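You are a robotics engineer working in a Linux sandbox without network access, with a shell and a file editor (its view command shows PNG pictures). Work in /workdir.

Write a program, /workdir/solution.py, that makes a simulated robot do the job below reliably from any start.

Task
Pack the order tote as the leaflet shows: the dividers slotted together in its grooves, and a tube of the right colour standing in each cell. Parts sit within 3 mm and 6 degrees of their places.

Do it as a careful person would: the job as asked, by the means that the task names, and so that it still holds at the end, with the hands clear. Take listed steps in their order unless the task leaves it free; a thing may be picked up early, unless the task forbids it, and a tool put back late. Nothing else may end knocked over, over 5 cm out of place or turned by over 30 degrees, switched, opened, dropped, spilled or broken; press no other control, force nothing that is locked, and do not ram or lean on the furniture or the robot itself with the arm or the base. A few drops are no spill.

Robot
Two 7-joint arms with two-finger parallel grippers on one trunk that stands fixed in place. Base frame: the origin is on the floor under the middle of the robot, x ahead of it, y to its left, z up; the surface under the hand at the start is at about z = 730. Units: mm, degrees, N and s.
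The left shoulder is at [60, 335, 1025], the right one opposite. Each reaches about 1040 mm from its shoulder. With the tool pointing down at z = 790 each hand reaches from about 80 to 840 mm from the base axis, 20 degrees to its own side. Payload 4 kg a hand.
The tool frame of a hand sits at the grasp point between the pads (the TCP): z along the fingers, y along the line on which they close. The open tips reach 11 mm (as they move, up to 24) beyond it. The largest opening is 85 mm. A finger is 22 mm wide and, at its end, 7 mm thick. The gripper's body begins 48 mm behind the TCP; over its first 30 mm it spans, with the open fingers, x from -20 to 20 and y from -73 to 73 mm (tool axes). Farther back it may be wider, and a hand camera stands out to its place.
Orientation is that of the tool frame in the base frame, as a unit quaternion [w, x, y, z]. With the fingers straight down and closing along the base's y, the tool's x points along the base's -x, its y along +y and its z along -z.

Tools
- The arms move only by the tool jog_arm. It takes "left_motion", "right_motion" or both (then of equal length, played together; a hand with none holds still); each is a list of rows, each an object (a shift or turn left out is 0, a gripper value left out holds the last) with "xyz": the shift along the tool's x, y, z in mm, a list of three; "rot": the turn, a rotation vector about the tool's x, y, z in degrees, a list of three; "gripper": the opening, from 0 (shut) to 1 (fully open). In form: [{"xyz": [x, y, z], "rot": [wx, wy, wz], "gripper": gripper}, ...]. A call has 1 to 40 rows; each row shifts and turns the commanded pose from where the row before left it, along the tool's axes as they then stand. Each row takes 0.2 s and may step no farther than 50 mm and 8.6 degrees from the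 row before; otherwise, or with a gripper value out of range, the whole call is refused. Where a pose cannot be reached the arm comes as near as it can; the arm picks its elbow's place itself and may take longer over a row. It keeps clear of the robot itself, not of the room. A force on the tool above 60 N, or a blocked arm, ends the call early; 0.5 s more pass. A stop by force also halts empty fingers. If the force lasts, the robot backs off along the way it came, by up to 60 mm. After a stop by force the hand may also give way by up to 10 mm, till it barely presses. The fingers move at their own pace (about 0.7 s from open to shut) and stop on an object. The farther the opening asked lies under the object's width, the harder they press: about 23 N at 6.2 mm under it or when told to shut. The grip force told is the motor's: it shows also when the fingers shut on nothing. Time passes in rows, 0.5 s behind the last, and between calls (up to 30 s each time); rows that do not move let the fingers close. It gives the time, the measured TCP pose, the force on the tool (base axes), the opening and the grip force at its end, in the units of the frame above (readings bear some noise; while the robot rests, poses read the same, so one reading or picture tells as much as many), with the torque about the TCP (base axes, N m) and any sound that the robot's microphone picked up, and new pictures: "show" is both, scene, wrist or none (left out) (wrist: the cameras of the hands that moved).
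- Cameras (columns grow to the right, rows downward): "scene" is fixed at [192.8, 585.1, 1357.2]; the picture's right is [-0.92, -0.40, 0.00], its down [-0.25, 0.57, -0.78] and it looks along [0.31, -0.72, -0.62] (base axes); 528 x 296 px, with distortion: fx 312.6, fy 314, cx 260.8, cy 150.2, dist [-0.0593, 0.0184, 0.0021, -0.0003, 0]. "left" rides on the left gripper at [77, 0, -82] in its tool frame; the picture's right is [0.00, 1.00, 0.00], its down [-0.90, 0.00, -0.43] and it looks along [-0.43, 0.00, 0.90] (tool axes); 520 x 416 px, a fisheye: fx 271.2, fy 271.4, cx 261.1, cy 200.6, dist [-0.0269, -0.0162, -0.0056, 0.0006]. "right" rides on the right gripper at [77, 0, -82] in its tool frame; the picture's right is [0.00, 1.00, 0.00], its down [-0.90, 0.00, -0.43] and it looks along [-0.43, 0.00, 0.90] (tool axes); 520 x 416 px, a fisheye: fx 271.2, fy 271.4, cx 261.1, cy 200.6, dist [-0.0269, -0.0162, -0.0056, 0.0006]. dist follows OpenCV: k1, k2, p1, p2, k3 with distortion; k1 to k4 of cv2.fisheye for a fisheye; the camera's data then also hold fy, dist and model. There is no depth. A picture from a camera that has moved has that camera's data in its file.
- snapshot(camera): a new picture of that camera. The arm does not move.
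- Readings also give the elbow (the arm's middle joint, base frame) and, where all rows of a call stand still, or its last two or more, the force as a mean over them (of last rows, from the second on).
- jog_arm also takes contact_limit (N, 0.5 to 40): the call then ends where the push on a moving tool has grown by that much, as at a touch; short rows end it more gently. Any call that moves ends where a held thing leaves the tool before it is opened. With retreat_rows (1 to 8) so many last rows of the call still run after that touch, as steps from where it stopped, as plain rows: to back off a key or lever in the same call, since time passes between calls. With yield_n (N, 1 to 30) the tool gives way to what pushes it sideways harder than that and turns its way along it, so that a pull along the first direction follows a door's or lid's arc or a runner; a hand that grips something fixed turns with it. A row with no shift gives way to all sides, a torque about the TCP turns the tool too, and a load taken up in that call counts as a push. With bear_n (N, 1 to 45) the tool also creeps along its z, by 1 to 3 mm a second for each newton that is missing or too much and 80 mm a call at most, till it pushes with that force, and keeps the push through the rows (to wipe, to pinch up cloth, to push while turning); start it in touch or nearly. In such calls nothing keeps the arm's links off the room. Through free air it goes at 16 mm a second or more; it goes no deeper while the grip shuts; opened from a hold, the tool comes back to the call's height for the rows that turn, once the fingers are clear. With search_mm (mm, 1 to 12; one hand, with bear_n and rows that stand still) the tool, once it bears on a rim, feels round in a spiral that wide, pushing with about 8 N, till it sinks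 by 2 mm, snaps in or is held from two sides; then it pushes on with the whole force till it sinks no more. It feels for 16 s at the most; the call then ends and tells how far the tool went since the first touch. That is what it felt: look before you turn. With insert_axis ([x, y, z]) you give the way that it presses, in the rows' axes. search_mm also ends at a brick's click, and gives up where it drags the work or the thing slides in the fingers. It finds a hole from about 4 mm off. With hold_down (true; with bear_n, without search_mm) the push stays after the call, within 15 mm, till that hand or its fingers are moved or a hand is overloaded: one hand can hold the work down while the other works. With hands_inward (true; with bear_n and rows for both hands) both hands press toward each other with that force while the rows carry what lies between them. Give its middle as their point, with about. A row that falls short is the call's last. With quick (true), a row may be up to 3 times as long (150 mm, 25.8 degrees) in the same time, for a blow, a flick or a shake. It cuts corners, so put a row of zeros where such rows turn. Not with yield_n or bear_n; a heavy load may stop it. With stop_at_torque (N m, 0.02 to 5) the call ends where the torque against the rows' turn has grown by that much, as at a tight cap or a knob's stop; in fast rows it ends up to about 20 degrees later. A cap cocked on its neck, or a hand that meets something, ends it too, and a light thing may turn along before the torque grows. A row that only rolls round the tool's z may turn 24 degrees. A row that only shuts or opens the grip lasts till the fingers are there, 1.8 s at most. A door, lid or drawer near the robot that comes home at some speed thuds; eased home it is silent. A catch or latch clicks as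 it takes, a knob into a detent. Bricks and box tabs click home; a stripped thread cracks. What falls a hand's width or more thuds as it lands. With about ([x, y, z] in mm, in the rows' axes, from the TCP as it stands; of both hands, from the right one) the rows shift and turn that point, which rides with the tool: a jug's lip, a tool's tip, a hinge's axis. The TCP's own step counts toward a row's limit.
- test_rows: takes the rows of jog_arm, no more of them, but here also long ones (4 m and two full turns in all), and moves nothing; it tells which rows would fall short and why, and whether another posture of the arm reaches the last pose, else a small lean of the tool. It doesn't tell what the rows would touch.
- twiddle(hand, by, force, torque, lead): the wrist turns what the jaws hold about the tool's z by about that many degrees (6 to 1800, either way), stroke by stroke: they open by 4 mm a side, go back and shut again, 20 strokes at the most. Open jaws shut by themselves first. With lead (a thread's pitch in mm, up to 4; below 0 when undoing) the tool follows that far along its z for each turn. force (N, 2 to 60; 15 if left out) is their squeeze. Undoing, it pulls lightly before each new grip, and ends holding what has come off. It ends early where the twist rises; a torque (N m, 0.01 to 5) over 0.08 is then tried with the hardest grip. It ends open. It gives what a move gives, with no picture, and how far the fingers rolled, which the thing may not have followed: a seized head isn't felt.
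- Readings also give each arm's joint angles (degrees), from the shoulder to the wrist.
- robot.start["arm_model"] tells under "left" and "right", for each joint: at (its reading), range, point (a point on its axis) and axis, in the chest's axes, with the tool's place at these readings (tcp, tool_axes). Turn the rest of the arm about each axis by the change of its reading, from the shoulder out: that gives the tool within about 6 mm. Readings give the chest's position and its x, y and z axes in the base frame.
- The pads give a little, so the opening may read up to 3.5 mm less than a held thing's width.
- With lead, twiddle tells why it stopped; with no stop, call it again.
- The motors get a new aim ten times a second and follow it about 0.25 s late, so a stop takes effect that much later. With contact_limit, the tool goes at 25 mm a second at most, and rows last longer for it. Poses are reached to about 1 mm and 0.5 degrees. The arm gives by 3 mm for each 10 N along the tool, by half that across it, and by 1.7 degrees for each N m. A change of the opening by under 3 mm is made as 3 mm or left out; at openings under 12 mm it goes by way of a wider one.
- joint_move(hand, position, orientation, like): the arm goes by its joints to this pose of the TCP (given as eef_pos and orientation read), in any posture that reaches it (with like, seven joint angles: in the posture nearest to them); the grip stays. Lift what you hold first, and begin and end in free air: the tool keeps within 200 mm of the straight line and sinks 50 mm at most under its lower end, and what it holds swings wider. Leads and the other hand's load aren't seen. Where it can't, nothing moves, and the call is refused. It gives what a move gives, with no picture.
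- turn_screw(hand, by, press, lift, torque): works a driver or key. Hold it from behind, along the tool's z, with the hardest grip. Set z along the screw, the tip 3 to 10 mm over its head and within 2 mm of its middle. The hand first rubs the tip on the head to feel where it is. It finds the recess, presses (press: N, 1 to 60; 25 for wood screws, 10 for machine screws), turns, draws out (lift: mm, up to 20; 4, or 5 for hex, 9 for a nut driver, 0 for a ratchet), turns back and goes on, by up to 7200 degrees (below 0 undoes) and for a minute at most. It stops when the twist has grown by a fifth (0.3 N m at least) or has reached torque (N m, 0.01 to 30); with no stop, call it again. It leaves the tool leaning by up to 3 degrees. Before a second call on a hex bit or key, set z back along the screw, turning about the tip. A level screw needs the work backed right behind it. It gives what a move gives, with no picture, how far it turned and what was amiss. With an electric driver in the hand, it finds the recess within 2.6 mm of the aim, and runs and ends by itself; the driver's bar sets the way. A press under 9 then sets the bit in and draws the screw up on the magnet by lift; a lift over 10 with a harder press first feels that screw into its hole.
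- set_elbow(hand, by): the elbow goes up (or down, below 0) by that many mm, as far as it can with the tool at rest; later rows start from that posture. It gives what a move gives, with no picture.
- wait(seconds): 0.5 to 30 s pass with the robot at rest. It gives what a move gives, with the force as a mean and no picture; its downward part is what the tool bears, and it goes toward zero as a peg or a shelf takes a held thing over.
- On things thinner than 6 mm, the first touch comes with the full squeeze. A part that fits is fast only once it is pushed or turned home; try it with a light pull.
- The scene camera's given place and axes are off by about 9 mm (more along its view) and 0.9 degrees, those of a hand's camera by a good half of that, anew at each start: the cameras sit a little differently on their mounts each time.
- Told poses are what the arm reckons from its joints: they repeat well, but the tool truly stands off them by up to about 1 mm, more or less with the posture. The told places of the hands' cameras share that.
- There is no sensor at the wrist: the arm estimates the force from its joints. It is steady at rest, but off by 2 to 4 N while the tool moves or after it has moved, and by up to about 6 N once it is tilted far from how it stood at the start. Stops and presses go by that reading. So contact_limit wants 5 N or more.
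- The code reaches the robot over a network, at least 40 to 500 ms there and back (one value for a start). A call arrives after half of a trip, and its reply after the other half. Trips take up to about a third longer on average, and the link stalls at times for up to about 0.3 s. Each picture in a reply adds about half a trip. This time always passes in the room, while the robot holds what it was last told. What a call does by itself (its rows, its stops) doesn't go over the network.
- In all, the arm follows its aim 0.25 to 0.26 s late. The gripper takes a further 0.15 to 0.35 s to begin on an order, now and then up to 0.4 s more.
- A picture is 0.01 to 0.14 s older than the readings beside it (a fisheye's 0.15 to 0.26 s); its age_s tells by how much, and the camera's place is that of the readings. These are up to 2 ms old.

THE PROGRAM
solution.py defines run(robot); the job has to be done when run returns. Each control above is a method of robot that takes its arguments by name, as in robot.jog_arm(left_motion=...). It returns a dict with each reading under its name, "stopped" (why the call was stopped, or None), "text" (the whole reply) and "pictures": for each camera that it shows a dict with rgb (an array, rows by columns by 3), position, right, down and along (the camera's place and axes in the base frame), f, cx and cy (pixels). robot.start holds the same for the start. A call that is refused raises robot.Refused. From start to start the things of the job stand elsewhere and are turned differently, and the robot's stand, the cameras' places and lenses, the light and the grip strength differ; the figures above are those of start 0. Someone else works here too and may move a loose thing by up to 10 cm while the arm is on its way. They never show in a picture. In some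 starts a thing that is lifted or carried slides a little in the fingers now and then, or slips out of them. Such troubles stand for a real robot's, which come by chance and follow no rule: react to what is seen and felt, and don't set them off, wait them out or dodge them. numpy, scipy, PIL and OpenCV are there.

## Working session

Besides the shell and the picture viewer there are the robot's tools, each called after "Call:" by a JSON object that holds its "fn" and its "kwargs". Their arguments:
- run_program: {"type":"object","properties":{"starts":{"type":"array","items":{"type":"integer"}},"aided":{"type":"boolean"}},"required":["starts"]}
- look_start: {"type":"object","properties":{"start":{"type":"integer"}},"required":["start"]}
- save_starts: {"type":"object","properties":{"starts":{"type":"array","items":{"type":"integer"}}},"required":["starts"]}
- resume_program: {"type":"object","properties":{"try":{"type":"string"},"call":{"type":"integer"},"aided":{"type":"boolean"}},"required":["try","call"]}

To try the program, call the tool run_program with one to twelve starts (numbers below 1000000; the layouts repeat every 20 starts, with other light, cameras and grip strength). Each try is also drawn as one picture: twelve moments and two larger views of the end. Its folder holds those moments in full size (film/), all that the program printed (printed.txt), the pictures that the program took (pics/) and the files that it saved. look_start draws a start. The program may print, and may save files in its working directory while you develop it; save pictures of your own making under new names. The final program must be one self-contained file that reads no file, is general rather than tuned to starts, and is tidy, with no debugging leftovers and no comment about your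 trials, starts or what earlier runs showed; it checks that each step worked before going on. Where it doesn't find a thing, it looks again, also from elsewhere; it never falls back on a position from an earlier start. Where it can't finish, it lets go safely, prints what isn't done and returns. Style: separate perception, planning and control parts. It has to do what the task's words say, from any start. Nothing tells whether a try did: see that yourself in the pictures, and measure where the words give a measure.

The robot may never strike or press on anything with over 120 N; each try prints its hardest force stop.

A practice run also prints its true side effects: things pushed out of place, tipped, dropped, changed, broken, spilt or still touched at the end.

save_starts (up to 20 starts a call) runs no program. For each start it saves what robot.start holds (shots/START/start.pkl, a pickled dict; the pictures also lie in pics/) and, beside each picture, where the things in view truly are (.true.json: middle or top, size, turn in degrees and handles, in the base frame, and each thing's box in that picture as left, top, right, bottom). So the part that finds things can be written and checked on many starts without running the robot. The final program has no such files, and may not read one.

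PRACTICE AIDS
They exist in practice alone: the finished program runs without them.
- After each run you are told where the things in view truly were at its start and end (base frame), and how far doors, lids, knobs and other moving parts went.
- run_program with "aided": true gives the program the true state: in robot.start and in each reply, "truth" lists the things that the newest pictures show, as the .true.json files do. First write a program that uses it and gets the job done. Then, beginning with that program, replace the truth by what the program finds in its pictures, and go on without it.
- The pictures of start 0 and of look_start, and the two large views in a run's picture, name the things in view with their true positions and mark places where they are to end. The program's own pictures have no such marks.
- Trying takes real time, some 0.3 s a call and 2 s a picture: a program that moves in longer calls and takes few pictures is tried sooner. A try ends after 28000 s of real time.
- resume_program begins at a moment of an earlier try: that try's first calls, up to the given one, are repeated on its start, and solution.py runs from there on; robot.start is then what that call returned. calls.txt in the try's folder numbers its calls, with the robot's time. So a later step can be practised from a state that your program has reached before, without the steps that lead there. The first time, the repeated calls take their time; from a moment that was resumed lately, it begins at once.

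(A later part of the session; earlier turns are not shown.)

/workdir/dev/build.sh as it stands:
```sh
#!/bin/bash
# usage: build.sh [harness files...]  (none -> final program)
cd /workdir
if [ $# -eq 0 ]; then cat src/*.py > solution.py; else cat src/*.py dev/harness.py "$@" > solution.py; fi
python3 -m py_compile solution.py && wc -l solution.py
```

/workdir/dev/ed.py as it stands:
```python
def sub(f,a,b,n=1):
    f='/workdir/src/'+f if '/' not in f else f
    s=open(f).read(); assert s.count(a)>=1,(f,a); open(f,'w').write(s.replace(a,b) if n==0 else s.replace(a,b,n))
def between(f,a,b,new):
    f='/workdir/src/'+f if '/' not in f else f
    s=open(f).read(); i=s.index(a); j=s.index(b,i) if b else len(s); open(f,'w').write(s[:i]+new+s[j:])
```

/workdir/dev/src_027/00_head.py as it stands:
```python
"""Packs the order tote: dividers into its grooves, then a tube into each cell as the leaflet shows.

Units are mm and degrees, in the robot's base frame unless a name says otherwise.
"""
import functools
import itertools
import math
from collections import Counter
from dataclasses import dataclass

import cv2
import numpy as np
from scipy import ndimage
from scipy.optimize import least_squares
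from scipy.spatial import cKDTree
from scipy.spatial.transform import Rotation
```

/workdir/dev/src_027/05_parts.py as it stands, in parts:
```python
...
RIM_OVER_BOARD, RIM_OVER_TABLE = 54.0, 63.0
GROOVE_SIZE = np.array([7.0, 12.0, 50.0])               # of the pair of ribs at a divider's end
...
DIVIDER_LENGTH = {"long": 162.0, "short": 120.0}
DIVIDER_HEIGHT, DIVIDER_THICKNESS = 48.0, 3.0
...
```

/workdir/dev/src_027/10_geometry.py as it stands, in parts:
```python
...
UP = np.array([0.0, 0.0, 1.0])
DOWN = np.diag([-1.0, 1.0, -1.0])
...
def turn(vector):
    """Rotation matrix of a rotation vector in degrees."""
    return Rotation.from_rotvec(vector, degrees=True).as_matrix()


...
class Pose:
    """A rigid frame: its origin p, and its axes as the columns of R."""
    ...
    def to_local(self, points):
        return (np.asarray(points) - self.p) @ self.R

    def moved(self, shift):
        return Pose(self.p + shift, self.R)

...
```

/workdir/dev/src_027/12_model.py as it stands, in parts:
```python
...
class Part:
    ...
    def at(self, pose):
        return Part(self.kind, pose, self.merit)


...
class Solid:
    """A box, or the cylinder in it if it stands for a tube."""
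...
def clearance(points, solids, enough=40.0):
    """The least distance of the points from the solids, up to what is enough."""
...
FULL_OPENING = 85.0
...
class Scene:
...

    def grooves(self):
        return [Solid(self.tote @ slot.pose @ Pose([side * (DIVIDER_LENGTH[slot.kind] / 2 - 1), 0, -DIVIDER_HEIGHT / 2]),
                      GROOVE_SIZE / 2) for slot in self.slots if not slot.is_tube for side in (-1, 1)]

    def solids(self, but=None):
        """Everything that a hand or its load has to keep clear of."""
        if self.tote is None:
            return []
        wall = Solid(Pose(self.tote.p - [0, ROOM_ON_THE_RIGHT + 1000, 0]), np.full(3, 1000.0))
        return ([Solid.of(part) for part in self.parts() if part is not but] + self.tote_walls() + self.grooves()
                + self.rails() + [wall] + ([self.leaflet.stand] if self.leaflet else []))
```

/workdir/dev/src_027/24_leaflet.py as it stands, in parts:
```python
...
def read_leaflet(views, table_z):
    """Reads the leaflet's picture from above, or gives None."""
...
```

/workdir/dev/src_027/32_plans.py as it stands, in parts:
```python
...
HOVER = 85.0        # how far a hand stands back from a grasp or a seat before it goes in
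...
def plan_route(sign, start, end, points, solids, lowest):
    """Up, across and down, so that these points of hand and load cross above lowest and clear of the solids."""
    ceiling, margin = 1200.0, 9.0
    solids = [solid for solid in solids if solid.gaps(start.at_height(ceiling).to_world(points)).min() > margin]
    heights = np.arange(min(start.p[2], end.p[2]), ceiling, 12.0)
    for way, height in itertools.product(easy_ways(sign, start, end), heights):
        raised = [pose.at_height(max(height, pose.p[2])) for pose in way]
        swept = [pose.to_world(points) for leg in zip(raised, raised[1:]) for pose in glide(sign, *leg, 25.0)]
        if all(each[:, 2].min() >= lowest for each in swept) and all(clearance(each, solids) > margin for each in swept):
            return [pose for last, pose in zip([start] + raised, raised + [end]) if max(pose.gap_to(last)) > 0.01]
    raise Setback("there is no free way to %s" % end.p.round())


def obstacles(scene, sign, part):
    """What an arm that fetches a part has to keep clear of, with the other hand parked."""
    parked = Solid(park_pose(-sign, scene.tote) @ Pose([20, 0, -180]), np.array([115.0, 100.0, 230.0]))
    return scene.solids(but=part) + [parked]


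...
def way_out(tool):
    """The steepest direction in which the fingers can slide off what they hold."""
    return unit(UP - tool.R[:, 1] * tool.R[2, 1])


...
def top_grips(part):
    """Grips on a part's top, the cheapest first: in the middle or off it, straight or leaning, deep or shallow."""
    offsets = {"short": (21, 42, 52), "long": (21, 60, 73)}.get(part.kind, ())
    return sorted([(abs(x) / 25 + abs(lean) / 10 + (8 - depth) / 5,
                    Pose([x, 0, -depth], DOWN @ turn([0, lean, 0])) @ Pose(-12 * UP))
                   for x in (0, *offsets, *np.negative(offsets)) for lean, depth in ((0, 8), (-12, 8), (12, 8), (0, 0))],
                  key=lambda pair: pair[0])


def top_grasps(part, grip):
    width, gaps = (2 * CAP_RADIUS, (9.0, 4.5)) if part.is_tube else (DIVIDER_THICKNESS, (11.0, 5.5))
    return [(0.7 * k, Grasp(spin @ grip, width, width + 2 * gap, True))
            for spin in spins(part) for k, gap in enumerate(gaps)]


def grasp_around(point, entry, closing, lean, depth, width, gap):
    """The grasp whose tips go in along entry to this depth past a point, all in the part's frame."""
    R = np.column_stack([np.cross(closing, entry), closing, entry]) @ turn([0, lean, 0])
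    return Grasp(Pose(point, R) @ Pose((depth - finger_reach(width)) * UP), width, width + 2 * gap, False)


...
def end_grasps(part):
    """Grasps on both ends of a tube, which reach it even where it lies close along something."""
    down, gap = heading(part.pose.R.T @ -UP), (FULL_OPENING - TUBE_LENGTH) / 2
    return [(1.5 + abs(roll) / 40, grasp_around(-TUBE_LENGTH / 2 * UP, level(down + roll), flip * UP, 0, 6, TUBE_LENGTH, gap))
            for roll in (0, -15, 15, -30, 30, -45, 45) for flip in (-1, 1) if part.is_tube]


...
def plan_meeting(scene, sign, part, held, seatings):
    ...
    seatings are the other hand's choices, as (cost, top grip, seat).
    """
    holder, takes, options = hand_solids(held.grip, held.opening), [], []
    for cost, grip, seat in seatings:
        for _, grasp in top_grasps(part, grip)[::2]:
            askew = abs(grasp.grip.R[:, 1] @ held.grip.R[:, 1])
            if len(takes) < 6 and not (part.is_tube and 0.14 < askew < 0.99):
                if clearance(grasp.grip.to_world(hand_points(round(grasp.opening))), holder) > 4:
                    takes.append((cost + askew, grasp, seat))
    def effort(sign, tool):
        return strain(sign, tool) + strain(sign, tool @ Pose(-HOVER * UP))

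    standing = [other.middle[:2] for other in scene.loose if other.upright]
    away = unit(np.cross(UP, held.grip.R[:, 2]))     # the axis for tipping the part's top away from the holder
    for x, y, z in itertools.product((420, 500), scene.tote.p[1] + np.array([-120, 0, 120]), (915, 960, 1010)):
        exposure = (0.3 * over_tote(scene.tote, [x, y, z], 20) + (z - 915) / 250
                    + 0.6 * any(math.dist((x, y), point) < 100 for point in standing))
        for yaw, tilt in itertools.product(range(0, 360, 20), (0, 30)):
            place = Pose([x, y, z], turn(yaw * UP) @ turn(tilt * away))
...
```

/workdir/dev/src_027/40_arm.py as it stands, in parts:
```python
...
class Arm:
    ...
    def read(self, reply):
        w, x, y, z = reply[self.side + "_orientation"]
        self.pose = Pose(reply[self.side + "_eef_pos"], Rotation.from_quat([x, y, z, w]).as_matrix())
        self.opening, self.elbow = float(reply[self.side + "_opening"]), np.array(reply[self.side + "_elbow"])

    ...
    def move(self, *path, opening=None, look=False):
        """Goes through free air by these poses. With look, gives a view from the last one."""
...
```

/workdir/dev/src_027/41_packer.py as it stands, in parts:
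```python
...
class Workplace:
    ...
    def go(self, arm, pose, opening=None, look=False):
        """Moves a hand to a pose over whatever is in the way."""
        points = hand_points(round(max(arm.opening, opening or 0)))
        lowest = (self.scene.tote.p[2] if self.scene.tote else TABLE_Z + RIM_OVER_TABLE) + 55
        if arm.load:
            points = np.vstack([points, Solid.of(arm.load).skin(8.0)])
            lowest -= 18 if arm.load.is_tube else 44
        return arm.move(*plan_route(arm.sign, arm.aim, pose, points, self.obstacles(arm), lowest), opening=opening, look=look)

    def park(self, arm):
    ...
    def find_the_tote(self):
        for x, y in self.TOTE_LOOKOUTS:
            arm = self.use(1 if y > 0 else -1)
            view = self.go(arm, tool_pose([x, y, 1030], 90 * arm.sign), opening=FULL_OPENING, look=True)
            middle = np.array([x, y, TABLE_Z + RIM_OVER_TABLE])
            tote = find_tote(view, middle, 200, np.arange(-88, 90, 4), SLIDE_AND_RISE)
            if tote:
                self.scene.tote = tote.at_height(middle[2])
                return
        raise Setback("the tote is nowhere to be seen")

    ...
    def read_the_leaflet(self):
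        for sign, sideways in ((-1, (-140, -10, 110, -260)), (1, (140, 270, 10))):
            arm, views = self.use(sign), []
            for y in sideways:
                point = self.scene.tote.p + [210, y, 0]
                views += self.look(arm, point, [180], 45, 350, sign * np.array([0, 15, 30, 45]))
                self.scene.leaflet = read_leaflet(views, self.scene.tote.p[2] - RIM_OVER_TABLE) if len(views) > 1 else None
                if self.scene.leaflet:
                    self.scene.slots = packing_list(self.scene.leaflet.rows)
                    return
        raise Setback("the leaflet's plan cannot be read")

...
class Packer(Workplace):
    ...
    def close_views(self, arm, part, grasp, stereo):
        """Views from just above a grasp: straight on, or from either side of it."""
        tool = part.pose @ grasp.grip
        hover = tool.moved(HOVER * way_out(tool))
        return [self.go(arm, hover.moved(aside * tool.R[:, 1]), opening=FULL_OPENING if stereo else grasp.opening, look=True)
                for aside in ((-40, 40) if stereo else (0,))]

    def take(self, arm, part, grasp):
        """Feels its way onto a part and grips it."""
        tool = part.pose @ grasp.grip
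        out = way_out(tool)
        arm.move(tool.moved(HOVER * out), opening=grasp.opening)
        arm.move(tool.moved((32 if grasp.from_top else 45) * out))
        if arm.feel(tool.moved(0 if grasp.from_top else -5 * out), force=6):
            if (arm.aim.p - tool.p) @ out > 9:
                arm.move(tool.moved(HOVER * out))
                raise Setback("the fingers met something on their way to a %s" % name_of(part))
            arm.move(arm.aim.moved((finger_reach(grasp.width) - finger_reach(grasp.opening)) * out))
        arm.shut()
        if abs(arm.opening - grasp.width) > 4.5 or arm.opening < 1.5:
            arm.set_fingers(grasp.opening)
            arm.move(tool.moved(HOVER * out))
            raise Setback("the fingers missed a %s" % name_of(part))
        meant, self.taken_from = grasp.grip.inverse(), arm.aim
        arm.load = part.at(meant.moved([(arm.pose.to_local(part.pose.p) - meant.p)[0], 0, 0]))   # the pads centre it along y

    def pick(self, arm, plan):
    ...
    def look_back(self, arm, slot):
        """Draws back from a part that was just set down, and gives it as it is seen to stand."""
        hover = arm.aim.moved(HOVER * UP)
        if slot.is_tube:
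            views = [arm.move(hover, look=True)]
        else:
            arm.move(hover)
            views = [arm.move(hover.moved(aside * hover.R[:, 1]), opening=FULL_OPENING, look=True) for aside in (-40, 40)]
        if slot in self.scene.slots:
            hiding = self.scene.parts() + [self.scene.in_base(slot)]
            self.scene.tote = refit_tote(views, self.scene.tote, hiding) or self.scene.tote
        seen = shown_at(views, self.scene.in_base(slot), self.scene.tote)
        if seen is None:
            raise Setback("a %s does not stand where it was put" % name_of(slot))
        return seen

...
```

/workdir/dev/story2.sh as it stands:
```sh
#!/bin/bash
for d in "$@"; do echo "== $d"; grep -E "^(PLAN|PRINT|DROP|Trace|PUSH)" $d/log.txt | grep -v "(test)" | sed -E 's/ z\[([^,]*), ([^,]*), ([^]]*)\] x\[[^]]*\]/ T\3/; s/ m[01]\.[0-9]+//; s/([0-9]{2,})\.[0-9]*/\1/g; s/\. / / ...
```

```bash
cd /workdir && cat > /tmp/e.py <<'E'
exec(open('/workdir/dev/ed.py').read())
between('12_model.py','    def grooves(self):','    def solids(self','''    def grooves(self):
        ends = [slot.pose @ Pose([side * (DIVIDER_LENGTH[slot.kind] / 2 - 1), 0, -DIVIDER_HEIGHT / 2])
                for slot in self.slots if not slot.is_tube for side in (-1, 1)]
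        return [Solid(self.tote @ end, GROOVE_SIZE / 2) for end in ends]

''')
sub('32_plans.py','''        if all(each[:, 2].min() >= lowest for each in swept) and all(clearance(each, solids) > margin for each in swept):
''','''        high_enough = all(each[:, 2].min() >= lowest for each in swept)
        if high_enough and all(clearance(each, solids) > margin for each in swept):
''')
between('32_plans.py','''    return sorted([(abs(x) / 25''','def top_grasps','''    grips = [(abs(x) / 25 + abs(lean) / 10 + (8 - depth) / 5,
              Pose([x, 0, -depth], DOWN @ turn([0, lean, 0])) @ Pose(-12 * UP))
             for x in (0, *offsets, *np.negative(offsets)) for lean, depth in ((0, 8), (-12, 8), (12, 8), (0, 0))]
    return sorted(grips, key=lambda pair: pair[0])


''')
sub('32_plans.py','''    return [(1.5 + abs(roll) / 40, grasp_around(''','''    return [(1.5 + abs(roll) / 40,
             grasp_around(''')
sub('32_plans.py','''                    takes.append((cost + askew, grasp, seat))
    def effort''','''                    takes.append((cost + askew, grasp, seat))

    def effort''')
sub('41_packer.py','''        return arm.move(*plan_route(arm.sign, arm.aim, pose, points, self.obstacles(arm), lowest), opening=opening, look=look)
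''','''        route = plan_route(arm.sign, arm.aim, pose, points, self.obstacles(arm), lowest)
        return arm.move(*route, opening=opening, look=look)
''')
sub('41_packer.py','''                self.scene.leaflet = read_leaflet(views, self.scene.tote.p[2] - RIM_OVER_TABLE) if len(views) > 1 else None
''','''                if len(views) > 1:
                    self.scene.leaflet = read_leaflet(views, self.scene.tote.p[2] - RIM_OVER_TABLE)
''')
sub('41_packer.py','''        hover = tool.moved(HOVER * way_out(tool))
        return [self.go(arm, hover.moved(aside * tool.R[:, 1]), opening=FULL_OPENING if stereo else grasp.opening, look=True)
''','''        hover, opening = tool.moved(HOVER * way_out(tool)), FULL_OPENING if stereo else grasp.opening
        return [self.go(arm, hover.moved(aside * tool.R[:, 1]), opening=opening, look=True)
''')
sub('41_packer.py','''        arm.load = part.at(meant.moved([(arm.pose.to_local(part.pose.p) - meant.p)[0], 0, 0]))   # the pads centre it along y
''','''        off_x = (arm.pose.to_local(part.pose.p) - meant.p)[0]       # along y, the pads centre the part
        arm.load = part.at(meant.moved([off_x, 0, 0]))
''')
sub('41_packer.py','''opening=FULL_OPENING, look=True) for aside in (-40, 40)]
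''','''opening=FULL_OPENING, look=True)
                     for aside in (-40, 40)]
''')
s=open('/workdir/src/00_head.py').read(); open('/workdir/src/00_head.py','w').write(s.rstrip('\n')+'\n\n\n')
E
python3 /tmp/e.py; awk 'length>120 {print FILENAME": "FNR": "$0}' src/*.py; echo "DROP.update(tube=0.0, divider=0.55, only_dividers=True)" > dev/cfg.py; dev/build.sh dev/trace.py dev/drops.py dev/cfg.py; df -h /workdir | tail -1; du -sh runs
```

```text
2354 solution.py
/dev/vda        252G   13G   69G  16% /
12G	runs
```

Call:
{"fn": "run_program", "kwargs": {"starts": [521,524,527,532,535,539], "aided": true}}

```text
start 521: the program ran to its end; ended at 606 s after 285 calls; force stops 0; side effects: none; picture: runs/028_start521/film.png
truly, at the start (base frame, mm): long divider middle [360.0, -275.0, 763.0], turned -90.0 degrees; long divider middle [495.0, -275.0, 763.0], turned -90.0 degrees; short divider middle [315.0, -275.0, 763.0], turned -90.0 degrees; short divider middle [405.0, -275.0, 763.0], turned -90.0 degrees; short divider middle [450.0, -275.0, 763.0], turned -90.0 degrees; red capped tube middle [648.0, 237.0, 768.0], turned -36.0 degrees; red capped tube middle [370.0, 276.0, 777.0], turned -55.0 degrees; blue capped tube middle [369.0, 138.0, 777.0], turned -34.0 degrees; green capped tube middle [369.0, 206.0, 777.0], turned -77.0 degrees; yellow capped tube middle [442.0, 139.0, 777.0], turned -70.0 degrees; red capped tube middle [440.0, 210.0, 777.0], turned -91.0 degrees; blue capped tube middle [512.0, 140.0, 777.0], turned -108.0 degrees; blue capped tube middle [510.0, 209.0, 777.0], turned -73.0 degrees; yellow capped tube middle [300.0, 274.0, 777.0], turned -118.0 degrees; yellow capped tube middle [440.0, 274.0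, 777.0], turned -69.0 degrees; red capped tube middle [299.0, 140.0, 777.0], turned -67.0 degrees
truly, at the end (base frame, mm): long divider middle [459.0, -24.0, 767.0], turned -90.0 degrees; long divider middle [417.0, -24.0, 767.0], turned -90.0 degrees; short divider middle [439.0, -24.0, 767.0], turned 0.0 degrees; short divider middle [438.0, -66.0, 767.0], turned 180.0 degrees; short divider middle [439.0, 17.0, 767.0], turned 0.0 degrees; red capped tube middle [648.0, 237.0, 768.0], turned -36.0 degrees; red capped tube middle [370.0, 276.0, 777.0], turned -55.0 degrees; blue capped tube middle [369.0, 138.0, 777.0], turned -34.0 degrees; green capped tube middle [369.0, 206.0, 777.0], turned -77.0 degrees; yellow capped tube middle [442.0, 139.0, 777.0], turned -70.0 degrees; red capped tube middle [440.0, 210.0, 777.0], turned -91.0 degrees; blue capped tube middle [512.0, 140.0, 777.0], turned -108.0 degrees; blue capped tube middle [510.0, 209.0, 777.0], turned -73.0 degrees; yellow capped tube middle [300.0, 274.0, 777.0], turned -118.0 degrees; yellow capped tube middle [440.0, 274.0, 777.0], turned -69.0 degrees; red capped tube middle [299.0, 140.0, 777.0], turned -67.0 degrees
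The tote is packed.

start 524: the program ran to its end; ended at 634 s after 274 calls; force stops 0; side effects: none; picture: runs/028_start524/film.png
truly, at the start (base frame, mm): long divider middle [360.0, -275.0, 763.0], turned -90.0 degrees; long divider middle [495.0, -275.0, 763.0], turned -90.0 degrees; short divider middle [315.0, -275.0, 763.0], turned -90.0 degrees; short divider middle [405.0, -275.0, 763.0], turned -90.0 degrees; short divider middle [450.0, -275.0, 763.0], turned -90.0 degrees; red capped tube middle [510.0, 275.0, 777.0], turned -42.0 degrees; red capped tube middle [370.0, 276.0, 777.0], turned -55.0 degrees; blue capped tube middle [369.0, 138.0, 777.0], turned -34.0 degrees; green capped tube middle [369.0, 206.0, 777.0], turned -77.0 degrees; yellow capped tube middle [436.0, 120.0, 777.0], turned 116.0 degrees; red capped tube middle [440.0, 210.0, 777.0], turned -91.0 degrees; blue capped tube middle [512.0, 140.0, 777.0], turned -108.0 degrees; blue capped tube middle [510.0, 209.0, 777.0], turned -73.0 degrees; yellow capped tube middle [300.0, 274.0, 777.0], turned -118.0 degrees; yellow capped tube middle [440.0, 274.0, 777.0], turned -69.0 degrees; red capped tube middle [299.0, 140.0, 777.0], turned -67.0 degrees
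truly, at the end (base frame, mm): long divider middle [419.0, -24.0, 767.0], turned 89.0 degrees; long divider middle [460.0, -25.0, 767.0], turned -91.0 degrees; short divider middle [439.0, -24.0, 767.0], turned -1.0 degrees; short divider middle [440.0, 18.0, 767.0], turned -1.0 degrees; short divider middle [439.0, -66.0, 767.0], turned 179.0 degrees; red capped tube middle [510.0, 274.0, 777.0], turned -42.0 degrees; red capped tube middle [369.0, 276.0, 777.0], turned -55.0 degrees; blue capped tube middle [369.0, 138.0, 777.0], turned -34.0 degrees; green capped tube middle [368.0, 207.0, 777.0], turned -77.0 degrees; yellow capped tube middle [435.0, 120.0, 777.0], turned 116.0 degrees; red capped tube middle [440.0, 210.0, 777.0], turned -91.0 degrees; blue capped tube middle [511.0, 140.0, 777.0], turned -108.0 degrees; blue capped tube middle [510.0, 209.0, 777.0], turned -73.0 degrees; yellow capped tube middle [300.0, 275.0, 777.0], turned -118.0 degrees; yellow capped tube middle [440.0, 274.0, 777.0], turned -69.0 degrees; red capped tube middle [298.0, 140.0, 777.0], turned -67.0 degrees
The tote is packed.

start 527: the program ran to its end; ended at 479 s after 235 calls; force stops 0; side effects: none; picture: runs/028_start527/film.png
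truly, at the start (base frame, mm): long divider middle [360.0, -325.0, 763.0], turned -90.0 degrees; long divider middle [495.0, -325.0, 763.0], turned -90.0 degrees; short divider middle [315.0, -325.0, 763.0], turned -90.0 degrees; short divider middle [405.0, -325.0, 763.0], turned -90.0 degrees; short divider middle [450.0, -325.0, 763.0], turned -90.0 degrees; red capped tube middle [510.0, 225.0, 777.0], turned -42.0 degrees; red capped tube middle [370.0, 226.0, 777.0], turned -55.0 degrees; blue capped tube middle [369.0, 88.0, 777.0], turned -34.0 degrees; green capped tube middle [369.0, 156.0, 777.0], turned -77.0 degrees; yellow capped tube middle [442.0, 89.0, 777.0], turned -70.0 degrees; red capped tube middle [440.0, 159.0, 777.0], turned -91.0 degrees; blue capped tube middle [512.0, 90.0, 777.0], turned -108.0 degrees; blue capped tube middle [510.0, 159.0, 777.0], turned -73.0 degrees; yellow capped tube middle [300.0, 224.0, 777.0], turned -118.0 degrees; yellow capped tube middle [440.0, 224.0, 777.0], turned -69.0 degrees; red capped tube middle [299.0, 90.0, 777.0], turned -67.0 degrees
truly, at the end (base frame, mm): long divider middle [461.0, -74.0, 767.0], turned -90.0 degrees; long divider middle [419.0, -74.0, 767.0], turned -90.0 degrees; short divider middle [440.0, -74.0, 767.0], turned 0.0 degrees; short divider middle [440.0, -32.0, 767.0], turned 0.0 degrees; short divider middle [440.0, -116.0, 767.0], turned 0.0 degrees; red capped tube middle [370.0, 226.0, 777.0], turned -55.0 degrees; blue capped tube middle [369.0, 88.0, 777.0], turned -34.0 degrees; green capped tube middle [369.0, 156.0, 777.0], turned -77.0 degrees; yellow capped tube middle [442.0, 89.0, 777.0], turned -70.0 degrees; red capped tube middle [440.0, 159.0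, 777.0], turned -91.0 degrees; blue capped tube middle [512.0, 90.0, 777.0], turned -108.0 degrees; yellow capped tube middle [300.0, 224.0, 777.0], turned -118.0 degrees; yellow capped tube middle [440.0, 224.0, 777.0], turned -69.0 degrees; red capped tube middle [299.0, 90.0, 777.0], turned -67.0 degrees; green capped tube middle [283.0, 166.0, 777.0], turned 31.0 degrees
The tote is packed.

start 532: the program ran to its end; ended at 447 s after 197 calls; force stops 0; side effects: none; picture: runs/028_start532/film.png
truly, at the start (base frame, mm): long divider middle [360.0, -275.0, 763.0], turned -90.0 degrees; long divider middle [495.0, -275.0, 763.0], turned -90.0 degrees; short divider middle [315.0, -275.0, 763.0], turned -90.0 degrees; short divider middle [405.0, -275.0, 763.0], turned -90.0 degrees; short divider middle [450.0, -275.0, 763.0], turned -90.0 degrees; red capped tube middle [527.0, 271.0, 777.0], turned -38.0 degrees; red capped tube middle [370.0, 276.0, 777.0], turned -55.0 degrees; blue capped tube middle [369.0, 138.0, 777.0], turned -34.0 degrees; green capped tube middle [369.0, 206.0, 777.0], turned -77.0 degrees; yellow capped tube middle [442.0, 139.0, 777.0], turned -70.0 degrees; red capped tube middle [440.0, 210.0, 777.0], turned -91.0 degrees; blue capped tube middle [512.0, 140.0, 777.0], turned -108.0 degrees; blue capped tube middle [510.0, 209.0, 777.0], turned -73.0 degrees; yellow capped tube middle [300.0, 274.0, 777.0], turned -118.0 degrees; yellow capped tube middle [440.0, 274.0, 777.0], turned -69.0 degrees; red capped tube middle [299.0, 140.0, 777.0], turned -67.0 degrees
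truly, at the end (base frame, mm): long divider middle [419.0, -25.0, 767.0], turned -89.0 degrees; long divider middle [461.0, -24.0, 767.0], turned -89.0 degrees; short divider middle [440.0, -25.0, 767.0], turned 1.0 degrees; short divider middle [441.0, -66.0, 767.0], turned -180.0 degrees; short divider middle [439.0, 18.0, 767.0], turned 1.0 degrees; red capped tube middle [527.0, 271.0, 777.0], turned -38.0 degrees; red capped tube middle [370.0, 276.0, 777.0], turned -55.0 degrees; blue capped tube middle [369.0, 138.0, 777.0], turned -34.0 degrees; green capped tube middle [369.0, 206.0, 777.0], turned -77.0 degrees; yellow capped tube middle [442.0, 139.0, 777.0], turned -70.0 degrees; red capped tube middle [440.0, 210.0, 777.0], turned -91.0 degrees; blue capped tube middle [512.0, 140.0, 777.0], turned -108.0 degrees; blue capped tube middle [510.0, 209.0, 777.0], turned -73.0 degrees; yellow capped tube middle [300.0, 274.0, 777.0], turned -118.0 degrees; yellow capped tube middle [440.0, 274.0, 777.0], turned -69.0 degrees; red capped tube middle [299.0, 140.0, 777.0], turned -67.0 degrees
The tote is packed.

start 535: the program ran to its end; ended at 603 s after 285 calls; force stops 0; side effects: none; picture: runs/028_start535/film.png
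truly, at the start (base frame, mm): long divider middle [360.0, -275.0, 763.0], turned -90.0 degrees; long divider middle [495.0, -275.0, 763.0], turned -90.0 degrees; short divider middle [315.0, -275.0, 763.0], turned -90.0 degrees; short divider middle [405.0, -275.0, 763.0], turned -90.0 degrees; short divider middle [450.0, -275.0, 763.0], turned -90.0 degrees; red capped tube middle [510.0, 275.0, 777.0], turned -42.0 degrees; red capped tube middle [370.0, 276.0, 777.0], turned -55.0 degrees; blue capped tube middle [369.0, 138.0, 777.0], turned -34.0 degrees; green capped tube middle [369.0, 206.0, 777.0], turned -77.0 degrees; yellow capped tube middle [442.0, 139.0, 777.0], turned -70.0 degrees; red capped tube middle [440.0, 210.0, 777.0], turned -91.0 degrees; blue capped tube middle [512.0, 140.0, 777.0], turned -108.0 degrees; blue capped tube middle [510.0, 209.0, 777.0], turned -73.0 degrees; yellow capped tube middle [300.0, 274.0, 777.0], turned -118.0 degrees; yellow capped tube middle [440.0, 274.0, 777.0], turned -69.0 degrees; red capped tube middle [299.0, 140.0, 777.0], turned -67.0 degrees
truly, at the end (base frame, mm): long divider middle [459.0, -25.0, 767.0], turned -91.0 degrees; long divider middle [417.0, -24.0, 767.0], turned 89.0 degrees; short divider middle [437.0, -66.0, 767.0], turned 179.0 degrees; short divider middle [439.0, 18.0, 767.0], turned -1.0 degrees; short divider middle [438.0, -25.0, 767.0], turned -1.0 degrees; red capped tube middle [510.0, 275.0, 777.0], turned -42.0 degrees; red capped tube middle [369.0, 276.0, 777.0], turned -55.0 degrees; blue capped tube middle [369.0, 138.0, 777.0], turned -34.0 degrees; green capped tube middle [368.0, 207.0, 777.0], turned -77.0 degrees; yellow capped tube middle [441.0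, 139.0, 777.0], turned -70.0 degrees; red capped tube middle [440.0, 210.0, 777.0], turned -91.0 degrees; blue capped tube middle [511.0, 140.0, 777.0], turned -108.0 degrees; blue capped tube middle [510.0, 209.0, 777.0], turned -73.0 degrees; yellow capped tube middle [300.0, 275.0, 777.0], turned -118.0 degrees; yellow capped tube middle [440.0, 274.0, 777.0], turned -69.0 degrees; red capped tube middle [298.0, 140.0, 777.0], turned -67.0 degrees
The tote is packed.

start 539: the program ran to its end; ended at 484 s after 209 calls; force stops 0; side effects: none; picture: runs/028_start539/film.png
truly, at the start (base frame, mm): long divider middle [360.0, -275.0, 763.0], turned -90.0 degrees; long divider middle [495.0, -275.0, 763.0], turned -90.0 degrees; short divider middle [315.0, -275.0, 763.0], turned -90.0 degrees; short divider middle [405.0, -275.0, 763.0], turned -90.0 degrees; short divider middle [450.0, -275.0, 763.0], turned -90.0 degrees; red capped tube middle [510.0, 275.0, 777.0], turned -42.0 degrees; red capped tube middle [370.0, 276.0, 777.0], turned -55.0 degrees; blue capped tube middle [369.0, 138.0, 777.0], turned -34.0 degrees; green capped tube middle [369.0, 206.0, 777.0], turned -77.0 degrees; yellow capped tube middle [450.0, 131.0, 777.0], turned 58.0 degrees; red capped tube middle [440.0, 209.0, 777.0], turned -91.0 degrees; blue capped tube middle [512.0, 140.0, 777.0], turned -108.0 degrees; blue capped tube middle [510.0, 209.0, 777.0], turned -73.0 degrees; yellow capped tube middle [268.0, 269.0, 777.0], turned 95.0 degrees; yellow capped tube middle [440.0, 274.0, 777.0], turned -69.0 degrees; red capped tube middle [299.0, 140.0, 777.0], turned -67.0 degrees
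truly, at the end (base frame, mm): long divider middle [418.0, -25.0, 767.0], turned -90.0 degrees; long divider middle [460.0, -25.0, 767.0], turned -90.0 degrees; short divider middle [439.0, -26.0, 767.0], turned 0.0 degrees; short divider middle [439.0, 17.0, 767.0], turned 0.0 degrees; short divider middle [439.0, -67.0, 767.0], turned -180.0 degrees; red capped tube middle [510.0, 274.0, 777.0], turned -42.0 degrees; red capped tube middle [370.0, 276.0, 777.0], turned -55.0 degrees; blue capped tube middle [369.0, 138.0, 777.0], turned -34.0 degrees; green capped tube middle [368.0, 206.0, 777.0], turned -77.0 degrees; yellow capped tube middle [450.0, 131.0, 777.0], turned 57.0 degrees; red capped tube middle [440.0, 209.0, 777.0], turned -91.0 degrees; blue capped tube middle [511.0, 140.0, 777.0], turned -108.0 degrees; blue capped tube middle [510.0, 209.0, 777.0], turned -73.0 degrees; yellow capped tube middle [268.0, 269.0, 777.0], turned 95.0 degrees; yellow capped tube middle [440.0, 274.0, 777.0], turned -69.0 degrees; red capped tube middle [298.0, 140.0, 777.0], turned -67.0 degrees
The tote is packed.
```

```bash
cd /workdir && W=700 dev/story2.sh runs/028_* | sed -E 's/-?1 (long|short)\[[-0-9 ]*763 ?\]->\[[-0-9 ]*\] ;/./g'; rm -rf dev/src_028; cp -r src dev/src_028; cat src/21_tote.py src/24_leaflet.py
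```

```text
== runs/028_start521
.DROP long;..DROP long;-1 long[525 -273 749] T-0.39->[43 -251 -40] grip [74 10 -28] ;-1 long[508 -276 752] T0.0->[-21 0 -2] grip [65 -14 -24] HO;..DROP short;.-1 short[437 -194 747] T-0.06->[0 -42 -2] grip [25 18 -24] HO;PUSH shift [3 -0 0];!The tote is packed.;

== runs/028_start524
..DROP long;..DROP short;..-1 short[428 -273 756] T0.21->[0 -42 -2] grip [-25 -14 -24] HO;!slipr;-1 short[406 -161 746] T-0.14->[-57 -251 -40] grip [-25 20 -24] ;!slipr;-1 short[421 -240 753] T-0.09->[0 -42 -2] grip [54 -14 -24] HO;DROP short;-1 short[437 -66 792] T1.0->[0 -42 -2] ;!The tote is packed.;

== runs/028_start527
.DROP long;...DROP short;..DROP short;.-1 short[426 -325 752] T0.0->[0 -42 -2] grip [-46 -18 -24] HO;!The tote is packed.;

== runs/028_start532
....DROP short;.-1 short[429 -275 752] T0.0->[0 -42 -2] grip [46 18 -24] HO;DROP short;!The tote is packed.;

== runs/028_start535
.DROP long;..DROP long;-1 long[425 -138 781] T0.12->[-21 0 -2] grip [65 -14 -24] HO;.DROP short;..DROP short;-1 short[427 -277 752] T0.0->[0 0 -2] grip [-46 -18 -24] HO;-1 short[329 -277 752] T0.0->[0 -42 -2] grip [46 18 -24] HO;!The tote is packed.;

== runs/028_start539
...DROP short;..DROP short;.-1 short[472 -275 752] T0.0->[0 -42 -2] grip [46 18 -24] HO;DROP short;!The tote is packed.;

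# ----------------------------------------------------------------------------------------------
# Perception: the tote, and the cameras' calibration on it
# ----------------------------------------------------------------------------------------------

RIM_COLOUR = np.array([0.89, 1.0, 1.0])


def rim_edges(view, tote):
    """The rim's inner and outer edges. The tote's frame lies in the middle of its rim."""
    eye, parts = tote.to_local(view.pose.p), []
    for axis, side in itertools.product((0, 1), (-1.0, 1.0)):
        out, along = side * np.eye(3)[axis], np.eye(3)[1 - axis] * (TOTE_INNER[1 - axis] - 4)
        inner, outer = out * TOTE_INNER[axis], out * TOTE_OUTER[axis]
        parts.append(Edges.line(inner - along, inner + along, out, BRIGHT))
        wall_in_sight = (eye - outer) @ out / eye[2]
        if not -0.02 < wall_in_sight < 0.1:
            parts.append(Edges.line(outer - along, outer + along, -out, BRIGHT if wall_in_sight > 0 else BLUISH))
    return Edges.join(parts)


def refit_tote(views, tote, parts):
    """The tote as the views show it close to this pose, past any of these parts that hide its rim; or None."""
    def outline(view, pose):
        edges = rim_edges(view, pose)
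        sight_lines = np.linspace(pose.to_world(edges.points), view.pose.p, 50)[:35]
        hidden = np.zeros(len(edges.points), bool)
        for part in parts:
            hidden |= Solid.of(part).gaps(sight_lines).min(0) < 1.5
        return edges.where(~hidden)

    tote, _ = fit_pose(views, outline, tote, SLIDE)
    rims = [outline(view, tote) for view in views]
    for axis in (0, 1):
        sides = [match_edges(view, tote, rim.where(rim.toward[:, axis] != 0), 2.5) for view, rim in zip(views, rims)]
        if support(sides, tote) < 0.45:
            return None
    return tote


def search_tote(view, middle, span, yaws):
    """The best place for the rim within span of a point: a bluish band with darker inside and warmer outside."""
    pitch, best = 2.0, (-np.inf, None)
    for yaw in yaws:
        frame = Pose(middle, turn(yaw * UP))
        pixels = view.project(plane_grid(frame, span + 100, span + 100, pitch))
        colours, clear = sample(view.rgb, pixels), sample(view.clear, pixels)
        light = colours @ BRIGHT + 10
        blue, light, sides = colours @ BLUISH / light, np.log(light), []
        for axis, side in itertools.product((0, 1), (-1, 1)):
            def band(image, beyond):
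                distance = (TOTE_INNER[axis] + TOTE_OUTER[axis]) / 2 + beyond
                return np.roll(image, -side * int(round(distance / pitch)), axis)

            def excess(image, beyond, full):
                return np.clip((band(image, 0) - band(image, beyond)) / full, 0, 1) * band(clear, beyond)

            merit = excess(light, -6, 0.3) + np.maximum(excess(blue, 6, 0.25), excess(light, 6, 0.3))
            merit *= np.clip(band(blue, 0) * 8 + 2, 0, 1) * band(clear, 0) / 2
            sides.append(ndimage.uniform_filter1d(merit, int(2 * TOTE_INNER[1 - axis] / pitch), 1 - axis))
        border = int(100 / pitch)
        merit = (np.sqrt(np.maximum(sides, 0)).mean(0) ** 2)[border:-border, border:-border]
        i, j = np.unravel_index(merit.argmax(), merit.shape)
        if merit[i, j] > best[0]:
            best = merit[i, j], Pose(frame.to_world([i * pitch - span, j * pitch - span, 0]), frame.R)
    return best[1], best[0]


def find_tote(view, middle, span, yaws, freedom=SLIDE):
    """The tote near a point, or None."""
    tote, merit = search_tote(view, middle, span, yaws)
    tote, share = fit_pose([view], rim_edges, tote, freedom, (7, 5, 3, 2.5))
    return tote if merit > 0.3 and share > 0.5 else None


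def calibrate(camera, views, tote):
    """Finds the camera's true mount and the tote from views of it. Gives the tote, or None if they disagree."""
    yaws = heading(tote.R[:, 0]) + np.array([-3.0, 0.0, 3.0])
    seen = [(view, find_tote(view, tote.p, 30, yaws, SLIDE_AND_RISE)) for view in views]
    views = [view for view, pose in seen if pose]
    matches = [match_edges(view, pose, rim_edges(view, pose), 2.5) for view, pose in seen if pose]
    if len(views) < 4:
        return None

    def unpack(x):
        return nudged(tote, x[:3] @ SLIDE), nudged(CAMERA, x[3:])

    def misfit(x):
        pose, mount = unpack(x)
        return np.concatenate([m.misfit(pose, m.view.tool @ mount) for m in matches] + [x[3:6] / 5, x[6:] / 0.6])

    x = least_squares(misfit, np.zeros(9), loss="soft_l1").x
    for _ in range(2):
        x = least_squares(misfit, x, loss="cauchy", f_scale=0.7).x
        pose, camera.mount = unpack(x)
        for view in views:
            view.refresh()
        matches = [match_edges(view, pose, rim_edges(view, pose), 2.5) for view in views]
    agreeing = sum(np.count_nonzero(np.abs(m.misfit(pose)) < 1.2) > 0.5 * m.sought for m in matches)
    if agreeing < 4:
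        return None
    band = np.vstack([Edges.line([x, -75, 0], [x, 75, 0], UP, UP).points for x in (-64.6, 64.6)])
    colours = np.vstack([sample(view.raw, view.project(pose.to_world(band))) + 1 for view in views])
    camera.gain = (RIM_COLOUR / np.median(colours / colours[:, 1:2], 0)).astype(np.float32)
    for view in views:
        view.refresh()
    return pose


# ----------------------------------------------------------------------------------------------
# Perception: the leaflet
# ----------------------------------------------------------------------------------------------


@dataclass
class Leaflet:
    """The colours of its plan by row (far to near) and column (left to right), and the room that its stand takes."""

    rows: list
    stand: Solid


def printed_dots(view, colour):
    """Rays through the middles of the small round patches of a colour."""
    pixels, radii = colour_spots(view, colour, 2.2)
    pixels, radii = pixels[radii < 14], radii[radii < 14]
    ring = np.array([level(angle)[:2] for angle in range(0, 360, 15)])
    for _ in range(6):
        inside = sum(sample(view.caps[colour], pixels[:, None] + ring * (radii[:, None, None] + beyond))
                     for beyond in (0.0, 0.7, 1.4))
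        pixels = pixels + 0.8 * (inside[..., None] * ring).mean(1)
    return view.rays(pixels)


def dots_in_space(views):
    """Every point at which two views may show the same dot, and its colour."""
    points, colours = [np.zeros((0, 3))], []
    for colour in CAP_MIX:
        rays = [printed_dots(view, colour) for view in views]
        for (first, a), (second, b) in itertools.combinations(zip(views, rays), 2):
            base, a, b = second.pose.p - first.pose.p, a[:, None], b[None]
            normal = np.cross(a, b)
            square = (normal ** 2).sum(-1) + 1e-9
            reach = (np.cross(base, b) * normal).sum(-1) / square
            meet = (np.abs(normal @ base) < 2.5 * np.sqrt(square)) & (square > 0.04) & (reach > 120) & (reach < 600)
            points.append((first.pose.p + reach[..., None] * a)[meet])
            colours += [colour] * len(points[-1])
    return np.vstack(points), np.array(colours)


def find_plan(points):
    """Indices of twelve points that form a small square lattice of three level rows of four, the top row first."""
    tree, best = cKDTree(points), (0.2, None)
    places = np.array([(1.0, row, column) for row in range(3) for column in range(4)])
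    for i, j in tree.query_pairs(100.0):
        if np.cross(points[i], points[j])[2] > 0:
            i, j = j, i
        step = (points[j] - points[i]) / 3
        pitch = np.linalg.norm(step)
        if pitch < 12 or abs(step[2]) > 0.15 * pitch:
            continue
        drops = (points - points[i]) / 2
        square = (np.abs(np.linalg.norm(drops, axis=1) / pitch - 1) < 0.2) & (np.abs(drops @ step) < 0.2 * pitch ** 2)
        for drop in drops[square & (drops[:, 2] < -0.3 * pitch)]:
            members = tree.query(places @ [points[i], drop, step])[1]
            lattice = places @ np.linalg.lstsq(places, points[members], rcond=None)[0]
            miss = np.linalg.norm(lattice - points[members], axis=1).max() / pitch
            if miss < best[0] and len(set(members)) == 12:
                best = miss, members
    return best[1]


def read_leaflet(views, table_z):
    """Reads the leaflet's picture from above, or gives None."""
    points, colours = dots_in_space(views)
    members = find_plan(points) if len(points) >= 12 else None
    if members is None:
        return None
    dots = points[members].reshape(3, 4, 3)
    right = unit((dots[:, -1] - dots[:, 0]).sum(0) * [1, 1, 0])
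    normal = unit(np.cross(right, (dots[0] - dots[-1]).sum(0)))
    sheet = Pose(dots.mean((0, 1)), np.column_stack([right, np.cross(normal, right), normal]))
    sheet = sheet.moved(sheet.R[:, 1] * (table_z - sheet.p[2]) / sheet.R[2, 1])
    stand = Solid(sheet @ Pose([-PLAN_OFF_MIDDLE, LEAFLET_SIZE[1] / 2 - 15, -LEAFLET_SIZE[2] / 2]), LEAFLET_SIZE / 2)
    return Leaflet(colours[members].reshape(3, 4).tolist(), stand)
```

```bash
cd /workdir && dev/build.sh && ls runs/028_start521 | grep -v pkl; grep -nE "open\(|pickle|truth|import " solution.py | head -20
```

```text
2252 solution.py
cal.pk
calls.txt
film
film.png
log.txt
pics
printed.txt
solution.py
5:import functools
6:import itertools
7:import math
8:from collections import Counter
9:from dataclasses import dataclass
11:import cv2
12:import numpy as np
13:from scipy import ndimage
14:from scipy.optimize import least_squares
15:from scipy.spatial import cKDTree
16:from scipy.spatial.transform import Rotation
```

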